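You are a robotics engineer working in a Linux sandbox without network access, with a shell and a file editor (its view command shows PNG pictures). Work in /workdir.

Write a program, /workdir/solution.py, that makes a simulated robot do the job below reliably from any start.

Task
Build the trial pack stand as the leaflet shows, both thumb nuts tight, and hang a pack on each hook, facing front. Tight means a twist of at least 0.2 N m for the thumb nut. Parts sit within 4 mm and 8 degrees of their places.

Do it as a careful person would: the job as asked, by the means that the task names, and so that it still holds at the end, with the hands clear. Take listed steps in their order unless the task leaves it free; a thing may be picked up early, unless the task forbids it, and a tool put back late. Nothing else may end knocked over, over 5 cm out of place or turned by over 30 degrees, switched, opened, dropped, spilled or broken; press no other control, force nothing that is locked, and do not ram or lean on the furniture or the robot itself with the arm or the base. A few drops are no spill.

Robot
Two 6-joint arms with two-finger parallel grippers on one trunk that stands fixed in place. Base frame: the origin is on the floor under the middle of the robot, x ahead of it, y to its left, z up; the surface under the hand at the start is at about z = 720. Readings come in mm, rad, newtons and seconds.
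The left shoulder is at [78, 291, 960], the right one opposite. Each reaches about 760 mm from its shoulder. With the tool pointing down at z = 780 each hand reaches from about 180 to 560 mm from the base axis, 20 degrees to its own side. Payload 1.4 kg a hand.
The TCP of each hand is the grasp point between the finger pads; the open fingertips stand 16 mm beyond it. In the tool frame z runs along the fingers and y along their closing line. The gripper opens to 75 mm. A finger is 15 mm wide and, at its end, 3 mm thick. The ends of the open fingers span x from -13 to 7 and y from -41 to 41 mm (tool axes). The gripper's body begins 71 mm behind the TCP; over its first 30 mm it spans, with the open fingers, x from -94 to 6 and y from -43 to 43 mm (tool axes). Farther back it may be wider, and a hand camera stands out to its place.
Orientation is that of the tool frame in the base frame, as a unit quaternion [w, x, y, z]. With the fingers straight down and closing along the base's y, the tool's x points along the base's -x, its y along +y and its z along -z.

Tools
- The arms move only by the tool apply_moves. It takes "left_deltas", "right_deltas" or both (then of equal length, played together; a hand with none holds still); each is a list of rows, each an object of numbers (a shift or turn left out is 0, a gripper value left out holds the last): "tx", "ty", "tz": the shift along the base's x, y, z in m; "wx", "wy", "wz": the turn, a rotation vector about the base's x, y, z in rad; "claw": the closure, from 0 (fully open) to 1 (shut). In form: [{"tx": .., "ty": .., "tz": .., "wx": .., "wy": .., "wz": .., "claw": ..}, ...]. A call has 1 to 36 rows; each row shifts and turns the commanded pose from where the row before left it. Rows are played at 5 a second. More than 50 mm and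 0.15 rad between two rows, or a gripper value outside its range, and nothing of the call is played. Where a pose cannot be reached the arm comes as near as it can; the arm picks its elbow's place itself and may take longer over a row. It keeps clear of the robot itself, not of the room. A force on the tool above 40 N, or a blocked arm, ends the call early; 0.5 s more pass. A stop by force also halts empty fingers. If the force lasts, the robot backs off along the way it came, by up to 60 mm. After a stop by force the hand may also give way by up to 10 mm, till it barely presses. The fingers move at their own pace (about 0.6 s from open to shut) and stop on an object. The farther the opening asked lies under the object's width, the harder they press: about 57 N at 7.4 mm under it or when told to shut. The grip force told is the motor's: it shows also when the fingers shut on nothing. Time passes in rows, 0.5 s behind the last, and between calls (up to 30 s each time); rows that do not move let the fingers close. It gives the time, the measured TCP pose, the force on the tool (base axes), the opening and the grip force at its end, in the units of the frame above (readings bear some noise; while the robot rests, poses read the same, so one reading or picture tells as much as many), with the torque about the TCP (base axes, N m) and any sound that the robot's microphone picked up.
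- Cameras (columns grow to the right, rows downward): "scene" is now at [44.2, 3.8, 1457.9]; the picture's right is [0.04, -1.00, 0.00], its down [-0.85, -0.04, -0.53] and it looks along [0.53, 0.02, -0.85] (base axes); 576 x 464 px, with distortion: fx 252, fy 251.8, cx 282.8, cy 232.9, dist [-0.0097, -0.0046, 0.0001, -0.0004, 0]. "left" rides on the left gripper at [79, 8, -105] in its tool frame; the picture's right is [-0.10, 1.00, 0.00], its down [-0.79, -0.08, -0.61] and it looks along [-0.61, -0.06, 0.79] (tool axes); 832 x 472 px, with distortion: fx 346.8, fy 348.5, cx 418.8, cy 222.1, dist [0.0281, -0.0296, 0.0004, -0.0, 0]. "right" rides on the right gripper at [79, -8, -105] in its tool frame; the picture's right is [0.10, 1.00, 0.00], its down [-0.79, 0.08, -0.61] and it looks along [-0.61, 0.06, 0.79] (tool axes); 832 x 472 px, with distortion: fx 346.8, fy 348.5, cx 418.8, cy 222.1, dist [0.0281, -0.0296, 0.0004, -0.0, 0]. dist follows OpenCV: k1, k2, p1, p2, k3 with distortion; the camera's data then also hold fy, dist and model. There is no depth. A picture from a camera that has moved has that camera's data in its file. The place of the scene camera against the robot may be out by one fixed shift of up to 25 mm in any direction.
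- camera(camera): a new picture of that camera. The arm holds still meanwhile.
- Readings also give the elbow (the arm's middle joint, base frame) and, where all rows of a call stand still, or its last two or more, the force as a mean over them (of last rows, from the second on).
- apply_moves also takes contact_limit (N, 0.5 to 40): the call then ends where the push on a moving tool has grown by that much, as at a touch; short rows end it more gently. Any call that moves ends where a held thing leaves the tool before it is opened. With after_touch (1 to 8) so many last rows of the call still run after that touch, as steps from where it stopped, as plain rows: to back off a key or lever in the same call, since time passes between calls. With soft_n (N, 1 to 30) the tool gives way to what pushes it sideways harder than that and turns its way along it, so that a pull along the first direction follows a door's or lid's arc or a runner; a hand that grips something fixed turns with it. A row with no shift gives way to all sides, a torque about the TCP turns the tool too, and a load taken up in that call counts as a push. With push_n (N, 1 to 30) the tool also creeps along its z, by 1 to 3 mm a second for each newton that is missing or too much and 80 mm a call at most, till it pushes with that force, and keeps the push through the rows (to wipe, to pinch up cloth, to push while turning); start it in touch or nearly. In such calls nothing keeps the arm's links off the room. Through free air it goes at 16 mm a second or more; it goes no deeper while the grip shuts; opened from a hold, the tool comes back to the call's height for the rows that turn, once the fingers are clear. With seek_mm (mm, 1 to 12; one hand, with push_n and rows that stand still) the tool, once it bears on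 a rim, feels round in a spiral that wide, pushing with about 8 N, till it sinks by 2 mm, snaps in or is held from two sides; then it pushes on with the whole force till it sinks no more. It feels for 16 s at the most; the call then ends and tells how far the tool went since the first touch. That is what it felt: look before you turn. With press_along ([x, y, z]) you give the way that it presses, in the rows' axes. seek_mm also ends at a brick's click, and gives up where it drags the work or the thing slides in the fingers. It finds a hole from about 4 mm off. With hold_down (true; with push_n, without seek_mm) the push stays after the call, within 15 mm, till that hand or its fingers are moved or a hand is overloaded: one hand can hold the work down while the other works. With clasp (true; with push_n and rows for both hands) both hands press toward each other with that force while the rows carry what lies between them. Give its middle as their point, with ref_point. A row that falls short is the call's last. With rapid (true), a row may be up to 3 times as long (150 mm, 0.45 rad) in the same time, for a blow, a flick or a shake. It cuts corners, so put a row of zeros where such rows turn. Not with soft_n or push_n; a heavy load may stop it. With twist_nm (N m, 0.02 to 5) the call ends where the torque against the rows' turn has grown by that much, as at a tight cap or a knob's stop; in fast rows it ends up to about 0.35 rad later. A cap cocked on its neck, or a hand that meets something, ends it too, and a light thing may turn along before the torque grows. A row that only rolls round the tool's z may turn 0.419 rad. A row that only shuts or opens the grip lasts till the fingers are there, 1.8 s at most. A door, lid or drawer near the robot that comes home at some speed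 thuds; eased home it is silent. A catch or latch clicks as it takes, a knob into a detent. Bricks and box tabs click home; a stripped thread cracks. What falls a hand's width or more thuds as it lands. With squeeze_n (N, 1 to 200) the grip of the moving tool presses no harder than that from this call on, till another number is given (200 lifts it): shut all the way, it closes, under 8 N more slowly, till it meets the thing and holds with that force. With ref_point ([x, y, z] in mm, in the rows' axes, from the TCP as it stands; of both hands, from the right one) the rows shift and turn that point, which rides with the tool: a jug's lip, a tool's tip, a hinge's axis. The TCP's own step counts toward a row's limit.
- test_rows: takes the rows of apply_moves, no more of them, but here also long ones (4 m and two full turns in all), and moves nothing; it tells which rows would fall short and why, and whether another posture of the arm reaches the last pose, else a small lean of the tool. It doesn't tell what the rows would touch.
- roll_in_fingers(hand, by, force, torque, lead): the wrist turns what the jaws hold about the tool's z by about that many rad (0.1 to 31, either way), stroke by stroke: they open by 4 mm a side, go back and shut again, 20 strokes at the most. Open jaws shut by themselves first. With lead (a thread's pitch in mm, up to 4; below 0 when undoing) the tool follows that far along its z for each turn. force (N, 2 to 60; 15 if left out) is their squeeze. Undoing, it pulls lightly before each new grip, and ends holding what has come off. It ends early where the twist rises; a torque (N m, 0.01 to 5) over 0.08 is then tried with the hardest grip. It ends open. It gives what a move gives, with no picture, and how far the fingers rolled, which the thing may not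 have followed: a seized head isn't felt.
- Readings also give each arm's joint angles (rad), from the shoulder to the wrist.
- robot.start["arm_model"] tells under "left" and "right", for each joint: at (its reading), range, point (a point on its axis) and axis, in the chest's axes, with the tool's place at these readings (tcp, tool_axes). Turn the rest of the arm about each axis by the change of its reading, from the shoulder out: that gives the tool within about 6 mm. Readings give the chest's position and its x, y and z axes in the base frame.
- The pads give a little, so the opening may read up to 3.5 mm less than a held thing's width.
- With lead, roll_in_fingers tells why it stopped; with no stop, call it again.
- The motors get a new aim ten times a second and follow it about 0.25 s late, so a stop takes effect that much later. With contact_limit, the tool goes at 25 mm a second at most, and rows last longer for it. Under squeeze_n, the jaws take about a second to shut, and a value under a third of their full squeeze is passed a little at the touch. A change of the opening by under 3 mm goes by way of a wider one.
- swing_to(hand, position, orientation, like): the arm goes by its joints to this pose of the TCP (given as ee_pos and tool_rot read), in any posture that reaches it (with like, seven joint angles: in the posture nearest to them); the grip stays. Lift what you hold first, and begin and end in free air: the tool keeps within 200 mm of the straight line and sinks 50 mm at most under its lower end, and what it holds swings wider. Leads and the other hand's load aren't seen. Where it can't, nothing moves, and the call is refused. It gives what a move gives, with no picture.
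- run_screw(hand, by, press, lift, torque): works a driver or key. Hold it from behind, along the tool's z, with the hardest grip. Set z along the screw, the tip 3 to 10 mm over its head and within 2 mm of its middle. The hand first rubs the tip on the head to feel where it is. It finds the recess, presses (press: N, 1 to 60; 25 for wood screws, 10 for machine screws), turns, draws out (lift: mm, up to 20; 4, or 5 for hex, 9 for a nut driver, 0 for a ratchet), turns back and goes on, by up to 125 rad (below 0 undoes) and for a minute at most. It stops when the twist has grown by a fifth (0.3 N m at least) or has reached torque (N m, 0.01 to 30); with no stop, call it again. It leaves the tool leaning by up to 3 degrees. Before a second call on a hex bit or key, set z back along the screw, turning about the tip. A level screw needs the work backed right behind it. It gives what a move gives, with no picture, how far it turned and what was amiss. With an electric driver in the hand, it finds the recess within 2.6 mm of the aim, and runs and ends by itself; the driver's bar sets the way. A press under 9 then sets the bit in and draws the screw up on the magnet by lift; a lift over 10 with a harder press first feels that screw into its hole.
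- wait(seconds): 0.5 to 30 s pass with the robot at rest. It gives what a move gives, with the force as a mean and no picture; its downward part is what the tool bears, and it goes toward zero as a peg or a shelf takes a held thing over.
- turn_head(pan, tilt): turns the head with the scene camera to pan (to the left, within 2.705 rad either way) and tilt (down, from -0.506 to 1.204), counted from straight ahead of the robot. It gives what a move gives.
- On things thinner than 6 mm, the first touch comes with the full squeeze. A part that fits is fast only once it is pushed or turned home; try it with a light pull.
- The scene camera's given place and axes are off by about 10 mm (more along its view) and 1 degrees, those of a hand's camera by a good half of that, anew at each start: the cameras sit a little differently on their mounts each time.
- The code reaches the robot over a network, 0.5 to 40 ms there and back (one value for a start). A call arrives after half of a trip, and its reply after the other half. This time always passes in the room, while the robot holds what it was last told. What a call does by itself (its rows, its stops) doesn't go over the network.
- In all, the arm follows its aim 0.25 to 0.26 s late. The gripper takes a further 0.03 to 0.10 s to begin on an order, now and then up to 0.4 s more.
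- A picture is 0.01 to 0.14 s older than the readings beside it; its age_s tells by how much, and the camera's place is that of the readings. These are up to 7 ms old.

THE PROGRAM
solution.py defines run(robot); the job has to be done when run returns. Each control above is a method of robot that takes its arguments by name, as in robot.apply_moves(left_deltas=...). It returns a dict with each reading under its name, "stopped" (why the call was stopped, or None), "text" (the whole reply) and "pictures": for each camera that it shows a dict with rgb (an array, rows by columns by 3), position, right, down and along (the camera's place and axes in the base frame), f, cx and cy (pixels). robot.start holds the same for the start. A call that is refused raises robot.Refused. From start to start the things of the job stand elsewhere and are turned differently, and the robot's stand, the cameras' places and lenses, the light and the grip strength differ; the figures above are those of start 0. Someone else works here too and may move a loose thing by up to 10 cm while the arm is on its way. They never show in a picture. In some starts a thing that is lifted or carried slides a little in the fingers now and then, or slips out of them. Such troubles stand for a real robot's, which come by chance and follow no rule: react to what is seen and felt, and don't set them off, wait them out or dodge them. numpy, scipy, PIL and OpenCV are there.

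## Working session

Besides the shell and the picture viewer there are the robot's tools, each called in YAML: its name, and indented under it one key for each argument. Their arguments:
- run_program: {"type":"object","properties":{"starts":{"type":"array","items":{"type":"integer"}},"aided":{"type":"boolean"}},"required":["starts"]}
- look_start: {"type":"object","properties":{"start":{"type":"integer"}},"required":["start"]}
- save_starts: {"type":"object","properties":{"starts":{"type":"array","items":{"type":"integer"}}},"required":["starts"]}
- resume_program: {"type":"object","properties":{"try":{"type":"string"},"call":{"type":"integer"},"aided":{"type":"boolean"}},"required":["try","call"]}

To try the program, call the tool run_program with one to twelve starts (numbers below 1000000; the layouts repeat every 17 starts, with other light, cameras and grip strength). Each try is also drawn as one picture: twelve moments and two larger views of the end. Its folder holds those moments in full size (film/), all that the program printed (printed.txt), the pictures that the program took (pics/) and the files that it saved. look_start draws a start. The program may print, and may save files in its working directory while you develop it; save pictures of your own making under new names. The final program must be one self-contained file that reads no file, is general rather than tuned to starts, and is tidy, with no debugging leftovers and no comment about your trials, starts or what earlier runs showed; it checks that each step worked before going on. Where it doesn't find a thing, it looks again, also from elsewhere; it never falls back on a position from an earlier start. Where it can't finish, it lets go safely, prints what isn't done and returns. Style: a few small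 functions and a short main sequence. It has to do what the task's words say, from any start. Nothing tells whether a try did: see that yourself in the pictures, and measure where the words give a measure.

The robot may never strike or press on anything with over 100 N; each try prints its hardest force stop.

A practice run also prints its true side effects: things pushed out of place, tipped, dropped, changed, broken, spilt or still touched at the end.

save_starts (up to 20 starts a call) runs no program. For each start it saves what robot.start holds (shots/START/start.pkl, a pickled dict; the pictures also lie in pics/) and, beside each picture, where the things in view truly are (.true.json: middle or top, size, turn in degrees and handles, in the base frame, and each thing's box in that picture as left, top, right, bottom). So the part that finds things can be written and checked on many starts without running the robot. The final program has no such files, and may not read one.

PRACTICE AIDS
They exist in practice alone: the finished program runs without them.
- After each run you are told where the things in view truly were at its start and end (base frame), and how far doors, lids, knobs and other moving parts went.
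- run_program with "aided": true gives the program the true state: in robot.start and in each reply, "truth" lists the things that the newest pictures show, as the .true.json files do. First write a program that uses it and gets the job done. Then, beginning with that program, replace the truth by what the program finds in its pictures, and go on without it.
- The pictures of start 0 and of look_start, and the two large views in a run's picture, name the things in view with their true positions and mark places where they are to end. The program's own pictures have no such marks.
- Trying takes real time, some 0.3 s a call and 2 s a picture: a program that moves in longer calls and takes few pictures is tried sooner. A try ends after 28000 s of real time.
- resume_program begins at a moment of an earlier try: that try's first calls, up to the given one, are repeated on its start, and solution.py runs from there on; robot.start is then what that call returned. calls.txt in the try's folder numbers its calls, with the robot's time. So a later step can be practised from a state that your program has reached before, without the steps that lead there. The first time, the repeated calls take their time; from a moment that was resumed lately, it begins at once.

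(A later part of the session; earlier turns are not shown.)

View /tmp/a.png

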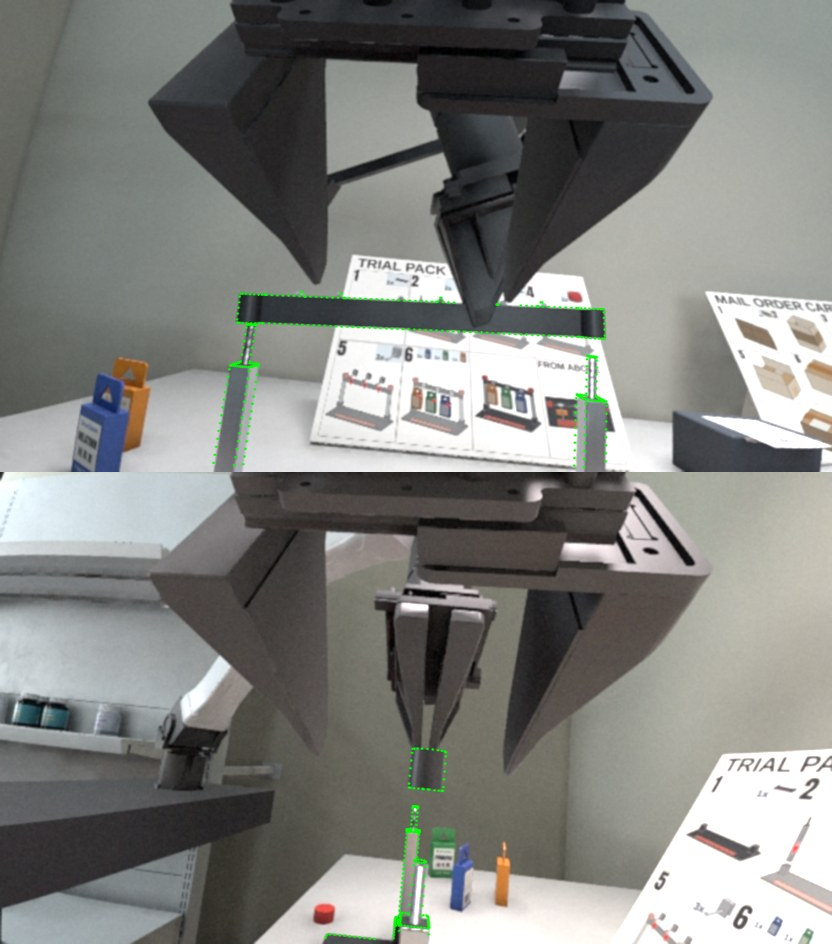

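```bash
cd /workdir; ls; ls dev dev/src; wc -l dev/src/*.py; cat dev/script.py
```

```text
__pycache__
dev
pics
runs
shots
solution.py
start0
dev:
bak
dbg.py
g1.pkl
g1.py
g2.py
g3.pkl
g3.py
g4.py
g5.py
g6.py
g7.py
geo.py
head0.py
k0.py
lay.py
lg
lib.py
mk.sh
mont.py
script.py
shapes0.py
src
t1.py
t10.py
t2.py
t3.py
t4.py
t5.py
t6.py
t7.py
t8.py
t9.py
tail.py
v0.py
x1.py

dev/src:
a_geo.py
b_shapes.py
c_vision.py
d_belief.py
e_parts.py
f_sight.py
g_arms.py
h_look.py
i_plan.py
j_hands.py
k_fit.py
l_job.py
  100 dev/src/a_geo.py
  233 dev/src/b_shapes.py
  182 dev/src/c_vision.py
  177 dev/src/d_belief.py
   70 dev/src/e_parts.py
  178 dev/src/f_sight.py
  182 dev/src/g_arms.py
  180 dev/src/h_look.py
  171 dev/src/i_plan.py
  112 dev/src/j_hands.py
  125 dev/src/k_fit.py
   26 dev/src/l_job.py
 1736 total
restore(job,'/workdir/runs/022_start2/ck_0239.pkl')
for n in POSTS: job.place(n,'base',job.seat(n),spread(.4,.4,.3,.5,.5,1.5),job.seat(n))
job.fit_bar();rel(job,'bar')
for name in POSTS: rel(job,name)
checkpoint(job,'bar')
name='first nut'
hand=job.bring(name,shift(0,0,18));job.watch(hand,(0,0,10));rel(job,name)
checkpoint(job,'nut above')
```

```bash
cd /workdir/dev; cat src/a_geo.py src/b_shapes.py
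```

```text
"""Builds the trial pack stand and hangs the three packs on it.

Every part has a wire model. The models are matched to the edges in the pictures, and one Kalman
filter keeps the places of the parts together with the errors of the arms and the cameras.
Lengths are in mm; poses are 4 x 4 matrices. A part's x runs to the right as seen from its front,
its y to its rear and its z up.
"""
from contextlib import suppress
from copy import deepcopy
from functools import lru_cache
from itertools import islice, product

import cv2
import numpy as np
from numpy.linalg import inv, norm, solve
from scipy.spatial import ConvexHull

DEG = np.pi / 180
TABLE = 720.0
SIDE = {'left': 1, 'right': -1}
EYE = np.eye(4)
DOWN = np.diag([-1.0, 1, -1, 1])
CHANCE = np.random.default_rng(0)


class Setback(Exception):
    """A step did not work out; it may be tried again."""


class Blocked(Setback):
    """There is no way for an arm; it has not moved."""


# ---------------------------------------------------------------- poses

def shift(x=0.0, y=0.0, z=0.0):
    return np.array([[1, 0, 0, x], [0, 1, 0, y], [0, 0, 1, z], [0, 0, 0, 1.0]])


def turn(axis, degrees):
    i, j = (axis + 1) % 3, (axis + 2) % 3
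    pose = np.eye(4)
    pose[i, i] = pose[j, j] = np.cos(degrees * DEG)
    pose[j, i] = np.sin(degrees * DEG)
    pose[i, j] = -pose[j, i]
    return pose


def rx(degrees):
    return turn(0, degrees)


def ry(degrees):
    return turn(1, degrees)


def rz(degrees):
    return turn(2, degrees)


def apply(pose, points):
    return np.asarray(points, float) @ pose[:3, :3].T + pose[:3, 3]


def twist(step):
    """The pose for a shift and a rotation vector."""
    pose = shift(*step[:3])
    pose[:3, :3] = cv2.Rodrigues(np.array(step[3:], float))[0]
    return pose


def untwist(pose):
    return np.r_[pose[:3, 3], cv2.Rodrigues(pose[:3, :3].copy())[0].ravel()]


def between(start, end):
    """The shift and the turn from one pose to another, in the base's axes."""
    return np.r_[end[:3, 3] - start[:3, 3], untwist(end @ inv(start))[3:]]


def stepped(pose, step):
    return shift(*(pose[:3, 3] + step[:3])) @ twist(np.r_[0, 0, 0, step[3:]]) @ shift(*-pose[:3, 3]) @ pose


def adjoint(pose):
    rot, out = pose[:3, :3], np.zeros((6, 6))
    out[:3, :3] = out[3:, 3:] = rot
    out[:3, 3:] = np.cross(pose[:3, 3], rot.T).T
    return out


def spread(x, y, z, about_x, about_y, about_z):
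    """A covariance from deviations in mm and degrees."""
    return np.diag([x, y, z, about_x * DEG, about_y * DEG, about_z * DEG]) ** 2


def unit(vectors):
    return vectors / (norm(vectors, axis=-1, keepdims=True) + 1e-12)


# ---------------------------------------------------------------- models

def box(x0, x1, y0, y1):
    return np.array([[x0, y0], [x1, y0], [x1, y1], [x0, y1]], float)


def square(half, x=0, y=0):
    return box(x - half, x + half, y - half, y + half)


def disc(radius, x=0, y=0, corners=20):
    angles = np.arange(corners) * 2 * np.pi / corners
    return np.c_[x + radius * np.cos(angles), y + radius * np.sin(angles)]


def level(outline, z, frame=EYE):
    return apply(frame, np.c_[outline, np.full(len(outline), z)])


class Shape:
    """Convex solids, the edges that a camera sees on them and spots of known colour."""

    def __init__(self, spacing):
        self.spacing, self.solids, self.hulls, self.rims, self.lines, self.marks = spacing, [], [], [], [], []

    def edge(self, start, end, face, other_face, seen=True, smooth=False):
        length = norm(end - start)
        count = max(1, int(length / self.spacing + 0.6))
        self.rims += list(np.linspace(start, end, 2 + int(length / max(7, self.spacing))))
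        for t in (np.arange(count) + 0.5) / count if seen else ():
            self.lines.append(np.r_[start + t * (end - start), (end - start) / length, face, other_face, smooth, length / count])

    def outline(self, outline, z, frame=EYE):
        points = level(outline, z + 0.01, frame)
        for start, end in zip(points, np.roll(points, -1, 0)):
            self.edge(start, end, frame[:3, 2], frame[:3, 2])

    def prism(self, outline, z0, z1, frame=EYE, top=None, seen='bottom top sides'):
        low, high = level(outline, z0, frame), level(outline if top is None else top, z1, frame)
        self.solids.append(np.unique(ConvexHull(np.r_[low, high]).equations.round(5), axis=0))
        self.hulls.append(np.linspace(low, high, 5).reshape(-1, 3))
        faces, up = unit(np.cross(np.roll(low, -1, 0) - low, high - low)), frame[:3, 2]
        for i in range(len(low)):
            self.edge(low[i - 1], low[i], faces[i - 1], -up, 'bottom' in seen)
            self.edge(high[i - 1], high[i], faces[i - 1], up, 'top' in seen)
            self.edge(low[i], high[i], faces[i - 1], faces[i], 'sides' in seen, faces[i - 1] @ faces[i] > 0.8)

    def paint(self, colour, xs, ys, z, frame=EYE):
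        for point in level(list(product(xs, ys)), z + 0.01, frame):
            self.marks.append(np.r_[point, frame[:3, 2], COLOURS.index(colour)])

    def finish(self):
        lines, marks = np.reshape(self.lines, (-1, 14)), np.reshape(self.marks, (-1, 7))
        self.points, self.along, self.faces = lines[:, :3], lines[:, 3:6], lines[:, 6:12].reshape(-1, 2, 3)
        self.smooth, self.lengths = lines[:, 12] > 0, lines[:, 13]
        self.spots, self.spot_faces, self.colours = marks[:, :3], marks[:, 3:6], marks[:, 6].astype(int)
        self.planes = np.vstack(self.solids)
        self.firsts = np.cumsum([0] + [len(solid) for solid in self.solids[:-1]])
        rims = np.array(self.rims)
        self.dots = rims[np.unique((rims / 2.5).round(), axis=0, return_index=True)[1]]
        self.corners = rims[ConvexHull(rims).vertices]
        self.low, self.high = rims.min(0), rims.max(0)
        self.middle = (self.low + self.high) / 2
        self.radius = norm(rims - self.middle, axis=1).max()
        return self

    def distance(self, points, limit):
        """How near the nearest point comes, up to a limit."""
        points = points[((points > self.low - limit) & (points < self.high + limit)).all(1)]
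        if not len(points):
            return limit
        heights = self.planes[:, :3] @ points.T + self.planes[:, 3:]
        return min(limit, np.maximum.reduceat(heights, self.firsts).min())

    def hides(self, eye, points, grown=-0.2):
        height = self.planes[:, :3] @ eye + self.planes[:, 3] - grown
        rate = (points - eye) @ self.planes[:, :3].T + 1e-9
        enter = np.maximum.reduceat(np.where(rate < 0, -height / rate, 0), self.firsts, 1)
        leave = np.minimum.reduceat(np.where(rate > 0, -height / rate, 1), self.firsts, 1)
        return (np.maximum(enter, 0) < np.minimum(leave, 1)).any(1)

    def facing(self, eye, most=1000):
        """The edge points and the spots that an eye at this place sees."""
        cosines = (unit(eye - self.points)[:, None] * self.faces).sum(2)
        edges = np.flatnonzero(np.where(self.smooth, cosines.prod(1) < 0, cosines.max(1) > 0.03))
        edges = edges[::1 + len(edges) // most]
        spots = np.flatnonzero((unit(eye - self.spots) * self.spot_faces).sum(1) > 0.15)
        return edges[~self.hides(eye, self.points[edges])], spots[~self.hides(eye, self.spots[spots])]


def gap(shape, pose, other, other_pose, limit=30.0):
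    """The clearance between two shapes, up to a limit."""
    offset = inv(other_pose) @ pose
    if norm(apply(offset, shape.middle) - other.middle) > shape.radius + other.radius + limit:
        return limit
    limit = other.distance(apply(offset, shape.dots), limit)
    return shape.distance(apply(inv(offset), other.dots), limit) if limit > 0 else limit


COLOURS = ['red', 'orange', 'green', 'blue', 'dark', 'pale']
SOCKET_X, SOCKET_Y, PLATE, SOCKET_FLOOR, SOCKET_TOP = 122.0, 30.0, 5.0, 8.0, 35.0
SHOULDER, STUD_TOP, BAR_HEIGHT, NUT_HEIGHT = 130.0, 158.0, 20.0, 16.0
HOOK_PITCH, ROD_Z, ROD_TIP, HOLE_TOP = 73.0, -14.0, np.array([0, -62.3, -8.5]), 88.0


def base_shape():
    shape = Shape(6)
    shape.prism(box(-140, 140, -60, 60), 0, PLATE)
    shape.outline(box(-100, 100, -55.1, -28.8), PLATE + 0.3)
    shape.paint('red', np.linspace(-90, 90, 10), [-48, -36], PLATE)
    shape.paint('dark', np.linspace(-125, 125, 9), [-10, 48], PLATE)
    shape.spacing = 3
    for x in (-SOCKET_X, SOCKET_X):
        shape.prism(square(10.6, x, SOCKET_Y), PLATE, SOCKET_TOP)
        shape.outline(square(7.4, x, SOCKET_Y), SOCKET_TOP)
    return shape.finish()


def holder_shape():
    shape = Shape(6)
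    shape.prism(box(-75, 75, -85, 85), 0, 10)
    shape.prism(box(-72, 72, -8, -2), 10, 45)
    for x in (-40, 40):
        shape.prism(square(14, x, 60), 10, 28)
    shape.paint('orange', [-66, -26, 26, 66], [-76, -45, 30, 76], 10)
    shape.paint('pale', [-88, 88], [-60, 0, 60], 0)
    shape.paint('pale', [-50, 0, 50], [-98, 110], 0)
    return shape.finish()


def post_shape():
    shape = Shape(5)
    shape.prism(square(7), 0, SHOULDER, seen='sides')
    shape.prism(disc(3, corners=12), SHOULDER, STUD_TOP, seen='top sides')
    shape.spacing = 1.5
    shape.prism(square(7), 0, SHOULDER, seen='bottom top')
    return shape.finish()


def bar_shape():
    shape = Shape(4)
    shape.prism(box(-113.5, 113.5, -3, 3), 0, BAR_HEIGHT, seen='bottom top')
    for x in (-SOCKET_X, SOCKET_X):
        shape.prism(disc(9, x), 0, BAR_HEIGHT)
        shape.outline(disc(3.5, x, corners=10), BAR_HEIGHT)
        shape.outline(disc(3.5, x, corners=10), 0, rx(180))
    for hook, side in product((-HOOK_PITCH, 0, HOOK_PITCH), (-14.5, 14.5)):
        shape.prism(np.array([[-3, 0], [3, 0], [0, 3]]) + [hook + side, BAR_HEIGHT], -3, 3, rx(90), seen='sides')
    for frame, z in ((rx(90), 3), (rz(180) @ rx(90), 3)):
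        shape.paint('dark', np.linspace(-105, 105, 8), [10], z, frame)
    shape.paint('dark', [-128, -100, -73, -37, 0, 37, 73, 100, 128], [0], BAR_HEIGHT)
    shape.paint('pale', [-100, -50, 0, 50, 100], [-24, 24], 0)
    shape.paint('pale', [-148, 148], [0], 0)
    return shape.finish()


def nut_shape():
    shape = Shape(2)
    shape.prism(disc(13.5, corners=32), 0, NUT_HEIGHT)
    shape.paint('red', [-6, 6], [-6, 6], NUT_HEIGHT)
    for yaw in range(0, 360, 45):
        shape.paint('red', [0], [8], 13.5, rz(yaw) @ rx(90))
        shape.paint('pale', [23], [0], 0, rz(yaw))
    return shape.finish()


def hook_shape():
    """The origin lies on the top of the bar that the hook hangs on."""
    shape = Shape(2)
    shape.prism(box(-10, 10, -6.3, -3.3), -22, 3, seen='bottom sides')
    shape.prism(box(-10, 10, 3.3, 6.3), -12, 3, seen='sides')
    shape.prism(box(-10, 10, -6.3, 6.3), 0, 3, seen='top')
    shape.prism(disc(2.2, 0, ROD_Z, 12), 6.3, 52.5, rx(90), seen='sides')
    shape.prism(disc(2.2, corners=12), 0, 11.3, shift(0, -52.5, ROD_Z) @ rx(60.7), seen='top sides')
    return shape.finish()


def pack_shape(colour):
    shape = Shape(3.5)
    shape.prism(box(-24, 24, -10, 10), 0, 66)
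    shape.prism(np.array([[-24, 66], [24, 66], [24, 91], [21, 94], [-21, 94], [-24, 91]]), -1, 1, rx(90))
    for side in (EYE, rz(180)):
        shape.outline(box(-21.2, 21.2, 15.8, 57), 10, side @ rx(90))
        shape.paint(colour, [-12, 12], [62], 10, side @ rx(90))
        shape.outline(np.array([[-12, 74.4], [12, 74.4], [0, HOLE_TOP]]), 1, side @ rx(90))
        shape.paint(colour, [-17, 17], [72, 86], 1, side @ rx(90))
        shape.paint(colour, [0], [12, 33, 54], 24, side @ rz(90) @ rx(90))
        shape.paint(colour, [-14, 14], [6], 66, side)
        shape.paint('pale', [-14, 14], [32], 10, side @ rx(90))
    return shape.finish()


@lru_cache(None)
def gripper_shape(opening, with_arm=True):
    """Fingers, palm and, with_arm, the motors and the camera; in the tool's frame."""
    shape = Shape(22)
    for side in (-1, 1):
        slices = [(z, box(back, 7, *sorted([side * opening / 2, side * (opening / 2 + thick)])))
                  for z, back, thick in ((-57, -92, 26), (-33, -49, 16), (-12, -29, 7.5), (16, -5, 3))]
        for (z0, wide), (z1, narrow) in zip(slices, slices[1:]):
            shape.prism(wide, z0, z1, top=narrow, seen='')
    shape.prism(box(-94, 8, -opening / 2 - 26, opening / 2 + 26), -68, -57, seen='')
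    shape.prism(box(-94, 8, -45, 45), -101, -57, seen='')
    if with_arm:
        shape.prism(disc(34, -44, corners=8), -135, -101, seen='')
        shape.prism(disc(74, -44, corners=8), -200, -135, seen='')
        shape.prism(disc(50, -44, corners=8), -275, -200, seen='')
        shape.prism(box(-10, 98, -20, 20), -124, -86, seen='')
    return shape.finish()


@lru_cache(None)
def fingers_shape(opening):
    """The outlines of the fingers as the hand's camera sees them."""
    shape = Shape(2.5)
    shape.prism(square(1), -500, -499, seen='')
    front = np.array([1.0, 0, 0])
    outer = [[6, 2.57, 14], [6, 5.08, 0], [6, 7.7, -14], [6, 10.28, -20], [6, 16.55, -35], [6, 21.2, -46]]
    inner = [[-5.76, 0.09, 14], [-12.07, -0.03, 6], [-18.83, 0, -2], [-31.18, 0.9, -15], [-44.36, 1.8, -30]]
    for side, line in product((-1, 1), (outer, inner)):
        line = (np.array(line) + [0, opening / 2, 0]) * [1, side, 1]
        for start, end in zip(line, line[1:]):
            shape.edge(start, end, front, front)
    return shape.finish()


def deck_shape():
    """The plate that the arms stand on, with the distance that the robot keeps from it."""
    shape = Shape(15)
    shape.prism(box(0, 169, -520, 520), 700, 847, seen='')
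    return shape.finish()
```

```bash
cd /workdir/dev; cat src/c_vision.py src/d_belief.py src/e_parts.py
```

```text
# ---------------------------------------------------------------- pictures

class View:
    """A picture with its lens. Points are given in the camera's frame."""

    def __init__(self, picture, camera):
        self.camera = camera
        self.focal = np.array([picture['f'], picture.get('fy', picture['f'])])
        self.centre = np.array([picture['cx'], picture['cy']])
        self.lens = np.array(picture.get('dist', np.zeros(5)), float)
        left, _, right = np.linalg.svd(np.c_[picture['right'], picture['down'], picture['along']])
        self.told = shift(*picture['position'])
        self.told[:3, :3] = left @ right
        image = cv2.GaussianBlur(picture['rgb'].astype(np.float32), (0, 0), 0.7)
        self.size = np.array(image.shape[1::-1])
        pixels = image[::4, ::4].reshape(-1, 3)
        greys = pixels[pixels.min(1) > 0.7 * pixels.max(1)]
        bright = greys[np.argsort(greys.sum(1))[int(0.8 * len(greys)):int(0.97 * len(greys))]]
        self.image = image * (200 / np.median(bright, 0))

    def project(self, points):
        flat = points[..., :2] / np.maximum(points[..., 2:], 1)
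        x, y = flat[..., 0], flat[..., 1]
        square_radius = np.minimum(x * x + y * y, 2.2)
        k1, k2, p1, p2 = self.lens[:4]
        scale = 1 + square_radius * (k1 + k2 * square_radius) + 2 * p1 * y + 2 * p2 * x
        bent = np.stack([x * scale + p2 * square_radius, y * scale + p1 * square_radius], -1)
        return bent * self.focal + self.centre

    def inside(self, points):
        pixels = self.project(points)
        return (points[..., 2] > 20) & (pixels > 4).all(-1) & (pixels < self.size - 5).all(-1)

    def across(self, points, along):
        """The pixels of edge points and the directions across their edges."""
        pixels = self.project(points)
        return pixels, unit(self.project(points + 0.1 * along) - pixels)[..., ::-1] * [-1, 1]

    def lookup(self, layer, pixels):
        pixels = np.clip(pixels.round(), 0, self.size - 1).astype(int)
        return layer[pixels[..., 1], pixels[..., 0]]

    @lru_cache(2)
    def colours(self):
        """For each pixel and each of COLOURS whether it has that colour."""
        hue, strength, value = cv2.split(cv2.cvtColor(self.image, cv2.COLOR_RGB2HSV))
        vivid = (strength > 0.28) & (value > 30)
        return np.dstack([vivid & ((hue < 15) | (hue > 335)), vivid & (hue >= 15) & (hue < 50),
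                          vivid & (hue > 85) & (hue < 175), vivid & (strength > 0.36) & (hue > 195) & (hue < 255),
                          (strength < 0.3) & (value < 110), (strength < 0.22) & (value > 75)])

    @lru_cache(4)
    def edges(self, blur):
        """Edge strength with twice the edge's direction as a complex number, smeared over some pixels."""
        dx, dy = (cv2.Sobel(self.image, cv2.CV_32F, *order) / 4 for order in ((1, 0), (0, 1)))
        tensor = ((dx + 1j * dy) ** 2).mean(2)
        tensor /= np.abs(tensor) + 14 ** 2
        parts = [cv2.GaussianBlur(part, (0, 0), blur) for part in (tensor.real, tensor.imag)]
        return (parts[0] + 1j * parts[1]) * max(1, 0.8 * blur)

    def nearest_edges(self, pixels, normals, reach):
        """For each pixel the offset along its normal to the likeliest edge, and that edge's strength."""
        offsets = np.arange(-int(reach) - 2, int(reach) + 3)
        grid = (pixels[:, None, None] + offsets[:, None, None] * normals[:, None, None]
                + np.array([-2, -1, 0, 1, 2])[:, None] * (normals[:, ::-1] * [1, -1])[:, None, None])
        samples = cv2.remap(self.image, grid.reshape(len(pixels), -1, 2).astype(np.float32), None,
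                            cv2.INTER_LINEAR, borderMode=cv2.BORDER_REPLICATE)
        profile = samples.reshape(grid.shape[:3] + (3,)).mean(2)
        slope = norm(profile[:, 2:] - profile[:, :-2], axis=2) / np.sqrt(3)
        middle = slope[:, 1:-1]
        strength = (middle > slope[:, :-2]) * (middle >= slope[:, 2:]) * middle ** 2 / (middle ** 2 + 8 ** 2)
        best = (strength * np.exp(-(offsets[2:-2] / reach) ** 2)).argmax(1)
        rows = np.arange(len(best))
        before, peak, after = slope[rows, best], slope[rows, best + 1], slope[rows, best + 2]
        fine = np.clip(0.5 * (before - after) / np.minimum(before - 2 * peak + after, -1e-6), -0.5, 0.5)
        return offsets[2:-2][best] + fine, strength[rows, best]

    def visible(self, shape, pose, screens):
        """The edge points and spots of a shape that are in the picture and not behind any screen."""
        chosen = []
        for indices, points in zip(shape.facing(inv(pose)[:3, 3]), (shape.points, shape.spots)):
            points = apply(pose, points[indices])
            keep = self.inside(points)
            for other, back, grown in screens:
                keep[keep] = ~other.hides(back[:3, 3], apply(back, points[keep]), grown)
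            chosen.append(indices[keep])
        return chosen


class Fit:
    """The pose of a shape in a camera's frame, drawn onto the picture's edges from a first guess."""

    def __init__(self, view, shape, expected, cov, chosen, pose, reaches):
        self.view, self.shape, self.chosen, self.pose = view, shape, chosen, pose
        prior = inv(cov)
        for reach in reaches:
            self.improve(prior, untwist(inv(expected) @ self.pose), reach)
        offset = untwist(inv(expected) @ self.pose)
        self.surprise = offset @ prior @ offset
        self.merit = self.score - 0.004 * self.surprise

    def rates(self):
        """Pixels, normals and how far each edge point moves along its normal with the pose."""
        local = self.shape.points[self.chosen]
        points = apply(self.pose, local)
        pixels, normals = self.view.across(points, self.shape.along[self.chosen] @ self.pose[:3, :3].T)
        pull = normals * self.view.focal / points[:, 2:]
        pull = np.c_[pull, -(pull * points[:, :2]).sum(1) / points[:, 2]] @ self.pose[:3, :3]
        return pixels, normals, np.c_[pull, np.cross(local, pull)]

    def improve(self, prior, offset, reach):
        pixels, normals, rates = self.rates()
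        wanted, strength = self.view.nearest_edges(pixels, normals, reach)
        alone = uncrowded(pixels, normals) if reach < 5 else np.ones(len(pixels))
        step = np.zeros(6)
        for width in np.maximum(0.6, 0.5 * reach * 0.75 ** np.arange(6)):
            miss = rates @ step - wanted
            weights = alone * np.maximum(0, strength - 0.15) / (1 + (miss / width) ** 2) ** 2 / max(1.3, 2 * width) ** 2
            self.information, self.slope = rates.T @ (rates * weights[:, None]), rates.T @ (weights * miss)
            change = -solve(self.information + prior, self.slope + prior @ (offset + step))
            step += change
        self.slope += self.information @ change
        self.pose = self.pose @ twist(step)
        self.score = np.average(strength * np.exp(-0.4 * (rates @ step - wanted) ** 2), weights=alone)


def uncrowded(pixels, normals):
    """Low weights for edges so close to a parallel one that the picture blurs them into one."""
    apart = pixels[None] - pixels[:, None]
    across = np.abs((apart * normals[:, None]).sum(2))
    crowded = (across > 0.8) & (across < 3.5) & ((apart ** 2).sum(2) < 50) & (np.abs(normals @ normals.T) > 0.97)
    return np.where(crowded.any(1), 0.2, 1.0)


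def best_fit(view, shape, expected, cov, screens):
    """The best of several fits begun within the uncertainty, or None if too little is in view."""
    chosen = view.visible(shape, expected, screens)[0]
    if len(chosen) < 14:
        return None
    fit = Fit(view, shape, expected, cov, chosen[::1 + len(chosen) // 120], expected, [2])
    rates = fit.rates()[2]
    doubt = np.sqrt(np.percentile(((rates @ cov) * rates).sum(1), 95))
    reaches = [reach for reach in (24, 13, 7, 4, 2.5) if reach < 2.5 * doubt + 4.1]
    for start in [np.zeros(6), *CHANCE.multivariate_normal(np.zeros(6), 1.5 * cov, int(min(60, 3 * doubt)))]:
        other = Fit(view, shape, expected, cov, fit.chosen, expected @ twist(start), reaches[CHANCE.integers(2) * (doubt > 4):])
        fit = max(fit, other, key=lambda candidate: candidate.merit)
        if fit.merit > 0.8 and len(chosen) > 60 and shape.radius > 100:
            break
    chosen = view.visible(shape, fit.pose, screens)[0]
    return Fit(view, shape, expected, cov, chosen, fit.pose, [3, 2, 2]) if len(chosen) >= 14 else None


def search_tile(view, back, shape, places, rest, screens):
    """Scores a shape resting at these places at every yaw; gives the best pose for each place."""
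    centre = places.mean(0)
    blur = float(np.clip(round(3.5 * view.focal[0] / norm(apply(back, centre))), 1.5, 6))
    offsets = ((places - centre) @ back[:3, :3].T)[:, None]
    yaws = np.arange(0, 360, 5 if shape.radius > 70 else 10 if shape.radius > 25 else 360)
    scores = np.ones((len(yaws), len(places)))
    for yaw, score in zip(yaws, scores):
        pose = back @ shift(*centre) @ rz(yaw) @ rest
        edges, spots = shape.facing(inv(pose)[:3, 3], 90)
        if len(spots):
            pixels = view.project(apply(pose, shape.spots[spots]) + offsets)
            votes = view.lookup(view.colours(), pixels)[:, np.arange(len(spots)), shape.colours[spots]]
            score *= share(votes, view.lookup(screens, pixels))
            score *= score > 0.5
        if score.any():
            points = apply(pose, shape.points[edges])
            normals = view.across(points, shape.along[edges] @ pose[:3, :3].T)[1] @ [1, -1j]
            pixels = view.project(points + offsets[score > 0])
            votes = np.clip((view.lookup(view.edges(blur), pixels) * normals ** 2).real, -0.2, 0.7) / 0.7
            score[score > 0] *= share(votes, view.lookup(screens, pixels))
    return [(column.max(), shift(*place) @ rz(yaws[column.argmax()]) @ rest)
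            for place, column in zip(places, scores.T) if column.max() > 0.2]


def share(votes, unseen):
    """The mean vote of each row; what cannot be seen counts as a weak vote."""
    return np.where(unseen, 0.35, votes).mean(1)


# ---------------------------------------------------------------- what is known

class Frame:
    """A pose against a parent frame, with six entries in the filter."""
    gain = np.eye(6)

    def __init__(self, parent, local):
        self.parent, self.local = parent, local

    def correct(self, change):
        self.local = self.local @ twist(change)


class Belief:
    """A Kalman filter over a tree of frames."""

    def __init__(self):
        self.frames, self.slots, self.cov = {}, {}, np.zeros((0, 0))

    def add(self, name, frame, cov):
        if name not in self.slots:
            self.slots[name] = slice(len(self.cov), len(self.cov) + len(cov))
            self.cov = np.pad(self.cov, (0, len(cov)))
        slot, self.frames[name] = self.slots[name], frame
        self.cov[slot], self.cov[:, slot] = 0, 0
        self.cov[slot, slot] = cov

    def pose(self, name):
        return EYE if name is None else self.pose(self.frames[name].parent) @ self.frames[name].local

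    def put(self, name, parent, pose, cov, about=None):
        """Forgets a frame and sets it anew at a pose in the room; cov holds in the frame about."""
        self.add(name, Frame(parent, inv(self.pose(parent)) @ pose), np.zeros((6, 6)))
        self.loosen(name, cov, about)

    def loosen(self, name, cov, about=None):
        pose, slot = self.pose(name), self.slots[name]
        carry = adjoint(inv(pose) @ (shift(*pose[:3, 3]) if about is None else about))
        self.cov[slot, slot] += carry @ cov @ carry.T

    def swap(self, name, twin):
        """Turns a part's frame into another that fits the part just as well."""
        slot, carry = self.slots[name], adjoint(inv(twin))
        self.frames[name].local = self.frames[name].local @ twin
        self.cov[slot] = carry @ self.cov[slot]
        self.cov[:, slot] = self.cov[:, slot] @ carry.T

    def fade(self, name, kept, cov):
        """Lets a frame that is a passing error drift back toward none."""
        frame, slot = self.frames[name], self.slots[name]
        frame.local = twist(kept * untwist(frame.local))
        self.cov[slot] *= kept
        self.cov[:, slot] *= kept
        self.cov[slot, slot] += (1 - kept ** 2) * cov

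    def rates(self, name, seen_from):
        """How a frame moves against another one, in its own axes, with each entry of the filter."""
        rates, back = np.zeros((6, len(self.cov))), inv(self.pose(name))
        for link, sign in ((name, 1), (seen_from, -1)):
            while link is not None:
                rates[:, self.slots[link]] += sign * adjoint(back @ self.pose(link)) @ self.frames[link].gain
                link = self.frames[link].parent
        return rates

    def relative(self, name, seen_from):
        rates = self.rates(name, seen_from)
        return inv(self.pose(seen_from)) @ self.pose(name), rates @ self.cov @ rates.T

    def absorb(self, name, camera, fit, noise):
        """Takes in a fit whose pose bears some noise beyond that of its edges."""
        damping = inv(np.eye(6) + fit.information @ noise)
        information, slope = damping @ fit.information, damping @ fit.slope
        total = np.zeros(len(self.cov))
        for _ in range(3):
            rates = self.rates(name, camera)
            miss = untwist(inv(self.pose(camera) @ fit.pose) @ self.pose(name)) - rates @ total
            gain = self.cov @ rates.T @ inv(np.eye(6) + information @ rates @ self.cov @ rates.T)
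            change = -gain @ (slope + information @ miss) - total
            total += change
            for link, frame in self.frames.items():
                frame.correct(change[self.slots[link]])
        self.cov = self.cov - gain @ information @ rates @ self.cov
        self.cov = (self.cov + self.cov.T) / 2


# ---------------------------------------------------------------- the arms' geometry

LINKS, ELBOW_BEND, WRIST_TO_TCP = np.array([264, 252.2, 74]), 0.2402, np.array([44, 0, 166.3])
LOWEST = np.array([-2.5, -1.53, 0.44, -1.535, -1.53, -2.059])
HIGHEST = np.array([2.5, 2.05, 3.05, 1.535, 1.53, 2.059])


def link_slopes(angles):
    return np.cumsum(angles[1:4]) - [0, ELBOW_BEND, 0]


def forward(hand, angles):
    """The tool's pose for the angles: base, shoulder, elbow, wrist pitch, wrist yaw and roll."""
    slopes = link_slopes(angles)
    wrist = shift(20 + LINKS @ np.sin(slopes), 0, LINKS @ np.cos(slopes))
    return (shift(60, 300 * SIDE[hand], 960) @ rz(angles[0] / DEG) @ wrist @ ry(slopes[2] / DEG)
            @ rx(angles[4] / DEG) @ rz(angles[5] / DEG) @ shift(*WRIST_TO_TCP))


def inverse(hand, poses):
    """The angles for one pose or a stack of them; beyond the reach the elbow comes out straight."""
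    rot = poses[..., :3, :3]
    wrist = poses[..., :3, 3] - rot @ WRIST_TO_TCP - [60, 300 * SIDE[hand], 960]
    azimuth = np.arctan2(wrist[..., 1], wrist[..., 0])
    cos, sin = np.cos(azimuth)[..., None], np.sin(azimuth)[..., None]
    outward, sideways = cos * rot[..., 0, :] + sin * rot[..., 1, :], cos * rot[..., 1, :] - sin * rot[..., 0, :]
    pitch = np.arctan2(outward[..., 2], rot[..., 2, 2]) % (2 * np.pi)
    radius = np.hypot(wrist[..., 0], wrist[..., 1]) - 20 - LINKS[2] * np.sin(pitch)
    height = wrist[..., 2] - LINKS[2] * np.cos(pitch)
    elbow = np.arccos(np.clip((radius ** 2 + height ** 2 - LINKS[:2] @ LINKS[:2]) / (2 * LINKS[:2].prod()), -1, 1))
    shoulder = np.arctan2(radius, height) - np.arctan2(LINKS[1] * np.sin(elbow), LINKS[0] + LINKS[1] * np.cos(elbow))
    return np.stack([azimuth, shoulder, elbow + ELBOW_BEND, pitch - shoulder - elbow - ELBOW_BEND,
                     -np.arcsin(np.clip(sideways[..., 2], -1, 1)), np.arctan2(sideways[..., 0], sideways[..., 1])], -1)


def limbs(hand, angles):
    """Points along an arm, from its shoulder to its palm."""
    slopes = link_slopes(angles)
    links = np.c_[LINKS * np.sin(slopes), np.zeros(3), LINKS * np.cos(slopes)]
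    joints = apply(shift(60, 300 * SIDE[hand], 960) @ rz(angles[0] / DEG), np.cumsum([(20, 0, 0), *links], 0))
    joints = np.array([*joints, apply(forward(hand, angles), (-44, 0, -90))])
    return np.linspace(joints[:-1], joints[1:], 5).reshape(-1, 3)


def leeway(angles):
    """How far, in rad, the nearest joint is from its limit."""
    return np.minimum(angles - LOWEST, HIGHEST - angles).min(-1)


def jacobian(hand, angles):
    """How the tool moves, in its own axes, with each joint."""
    back = inv(forward(hand, angles))
    return np.transpose([(back @ forward(hand, angles + 1e-5 * axis))[(0, 1, 2, 2, 0, 1), (3, 3, 3, 1, 2, 0)]
                         for axis in np.eye(6)]) / 1e-5


class Joints(Frame):
    """An arm's tool frame. Its errors are six offsets, the sag of four joints under the arm's weight and the
    error of the tool's position in the home posture."""
    PRIOR = np.diag([*np.array([0.8, 1, 1.5, 2, 2, 3, 0.15, 0.25, 0.5, 0.5]) * DEG, 3, 3, 3]) ** 2
    HOME = np.array([0, 13, 91, 75, 0, 0]) * DEG

    def __init__(self, hand, angles):
        self.hand, self.parent, self.angles = hand, None, angles
        self.errors = np.r_[np.zeros(7), np.array([0.1, 0.5, 0.3]) * DEG, 0, 0, 0]
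        self.drift = np.eye(13)[10:] - forward(hand, self.HOME)[:3, :3] @ jacobian(hand, self.HOME)[:3] @ self.levers(self.HOME)
        self.correct(0)

    @staticmethod
    def levers(angles):
        """How each of the errors turns each joint."""
        slopes = link_slopes(angles)
        hand = 0.59 * np.sin(slopes[2]) * np.cos(angles[4])
        loads = np.array([[6.7, 4, 0.73], [0, 4, 0.73], [0, 0, 0.73]]) @ np.sin(slopes) + hand - [6, 3, 0]
        sag = np.diag([0, *loads, 0.59 * np.cos(slopes[2]) * np.sin(angles[4]), 0])
        return np.c_[np.eye(6), sag[:, 1:5], np.zeros((6, 3))]

    def true_pose(self, angles):
        return shift(*self.drift @ self.errors) @ forward(self.hand, angles + self.levers(angles) @ self.errors)

    def correct(self, change):
        self.errors = self.errors + change
        self.local, levers = self.true_pose(self.angles), self.levers(self.angles)
        self.gain = jacobian(self.hand, self.angles + levers @ self.errors) @ levers
        self.gain[:3] += self.local[:3, :3].T @ self.drift

    def reading_for(self, poses):
        """The angles that are read when the tool truly is at these poses."""
        true = inverse(self.hand, shift(*-self.drift @ self.errors) @ poses)
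        return true - (self.errors[:6] if true.ndim > 1 else self.levers(true) @ self.errors)


# ---------------------------------------------------------------- the parts

class Grip:
    """The tool's pose on a part: the point gripped, the frame whose y the jaws close along, the tool's pitch
    in that frame and how far the tool is drawn back so that only the fingertips hold."""

    def __init__(self, point, frame, width, pitch, back=0.0, cost=0.0, fits=True):
        self.pose = shift(*point) @ frame @ ry(-pitch) @ DOWN @ shift(0, 0, -back)
        self.centre = shift(0, 0, back)
        self.width, self.opening, self.pitch, self.fits = width, min(75, round(width) + 20), pitch, fits
        self.cost = cost + back / 12


class Kind:
    """A kind of part: its model, the colour it is looked for by, how it can lie and how it can be gripped."""

    def __init__(self, shape, colour, rests, grips=(), twins=(EYE,), squeeze=200):
        self.shape, self.colour, self.grips, self.twins, self.squeeze = shape, colour, list(grips), twins, squeeze
        self.rests = [shift(0, 0, -apply(rest, shape.corners)[:, 2].min()) @ shift(*-apply(rest, shape.middle)[:2]) @ rest
                      for rest in rests]


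def post_grips():
    for yaw, pitch, back in product((0, 90, 180, 270), range(-60, 61, 10), (0, 15)):
        yield Grip((0, 0, 106), rz(yaw), 14, pitch, back, abs(pitch - 10) / 30)


def bar_grips():
    for yaw, along, pitch in product((0, 180), (-37, 0, 37), range(-30, 41, 10)):
        yield Grip(apply(rz(yaw), (along, 0, 13)), rz(yaw), 6, pitch, 7, abs(pitch) / 30 + abs(along - 37) / 60)


def nut_grips():
    for yaw, pitch in product(range(0, 360, 15), range(-30, 41, 10)):
        yield Grip((0, 0, 10), rz(yaw), 27, pitch, 9 + abs(pitch) / 12, abs(pitch) / 20, pitch == 0)


def hook_grips():
    for yaw, pitch in product((0, 180), range(-30, 41, 10)):
        yield Grip((0, 0, -3), rz(yaw), 12.6, pitch, 11 + abs(pitch) / 10, abs(pitch) / 30)
    for yaw, pitch in product((0, 180), (-60, -50, 50, 60)):
        yield Grip(apply(rz(yaw), (-np.sign(pitch) * 4, 0, -2)), rz(yaw), 12.6, pitch, 11, 2, False)


def pack_grips():
    for yaw, pitch, back in product((90, 270), range(-60, 61, 10), (0, 13)):
        yield Grip((0, 0, 47), rz(yaw), 48, pitch, back, abs(pitch - 30) / 40, yaw == 90 and pitch >= 20)


def base_grips():
    for x, yaw, pitch in product((-SOCKET_X, SOCKET_X), (0, 90, 180, 270), range(-30, 41, 10)):
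        yield Grip((x, SOCKET_Y, 22), rz(yaw), 21.2, pitch, 5, abs(pitch) / 40)


BASE = Kind(base_shape(), 'dark', [EYE], base_grips())
HOLDER = Kind(holder_shape(), 'orange', [EYE])
POST = Kind(post_shape(), None, [rx(90)], post_grips(), [rz(yaw) for yaw in (0, 90, 180, 270)])
BAR = Kind(bar_shape(), 'dark', [EYE], bar_grips(), [EYE, rz(180)])
NUT = Kind(nut_shape(), 'red', [EYE], nut_grips(), [rz(yaw) for yaw in range(0, 360, 15)])
HOOK = Kind(hook_shape(), None, [rx(7), ry(90) @ rz(7), ry(-90) @ rz(-7), ry(180) @ rx(-9)], hook_grips())
POSTS, NUTS, HOOKS = ['left post', 'right post'], ['first nut', 'second nut'], ['first hook', 'second hook', 'third hook']
PACKS = ['orange pack', 'green pack', 'blue pack']
KINDS = {'base': BASE, 'holder': HOLDER, 'bar': BAR, **dict.fromkeys(NUTS, NUT),
         **{name: Kind(pack_shape(name.split()[0]), name.split()[0], [EYE, rx(90), rx(-90)], pack_grips(), squeeze=20) for name in PACKS},
         **dict.fromkeys(POSTS, POST), **dict.fromkeys(HOOKS, HOOK)}
IN_HOLDER = {**{name: shift(x, 60, 10) for name, x in zip(POSTS, (-40, 40))},
             **{name: shift(x, -5, 45) @ rx(1) for name, x in zip(HOOKS, (-52, 0, 52))}}
DECK = deck_shape()
```

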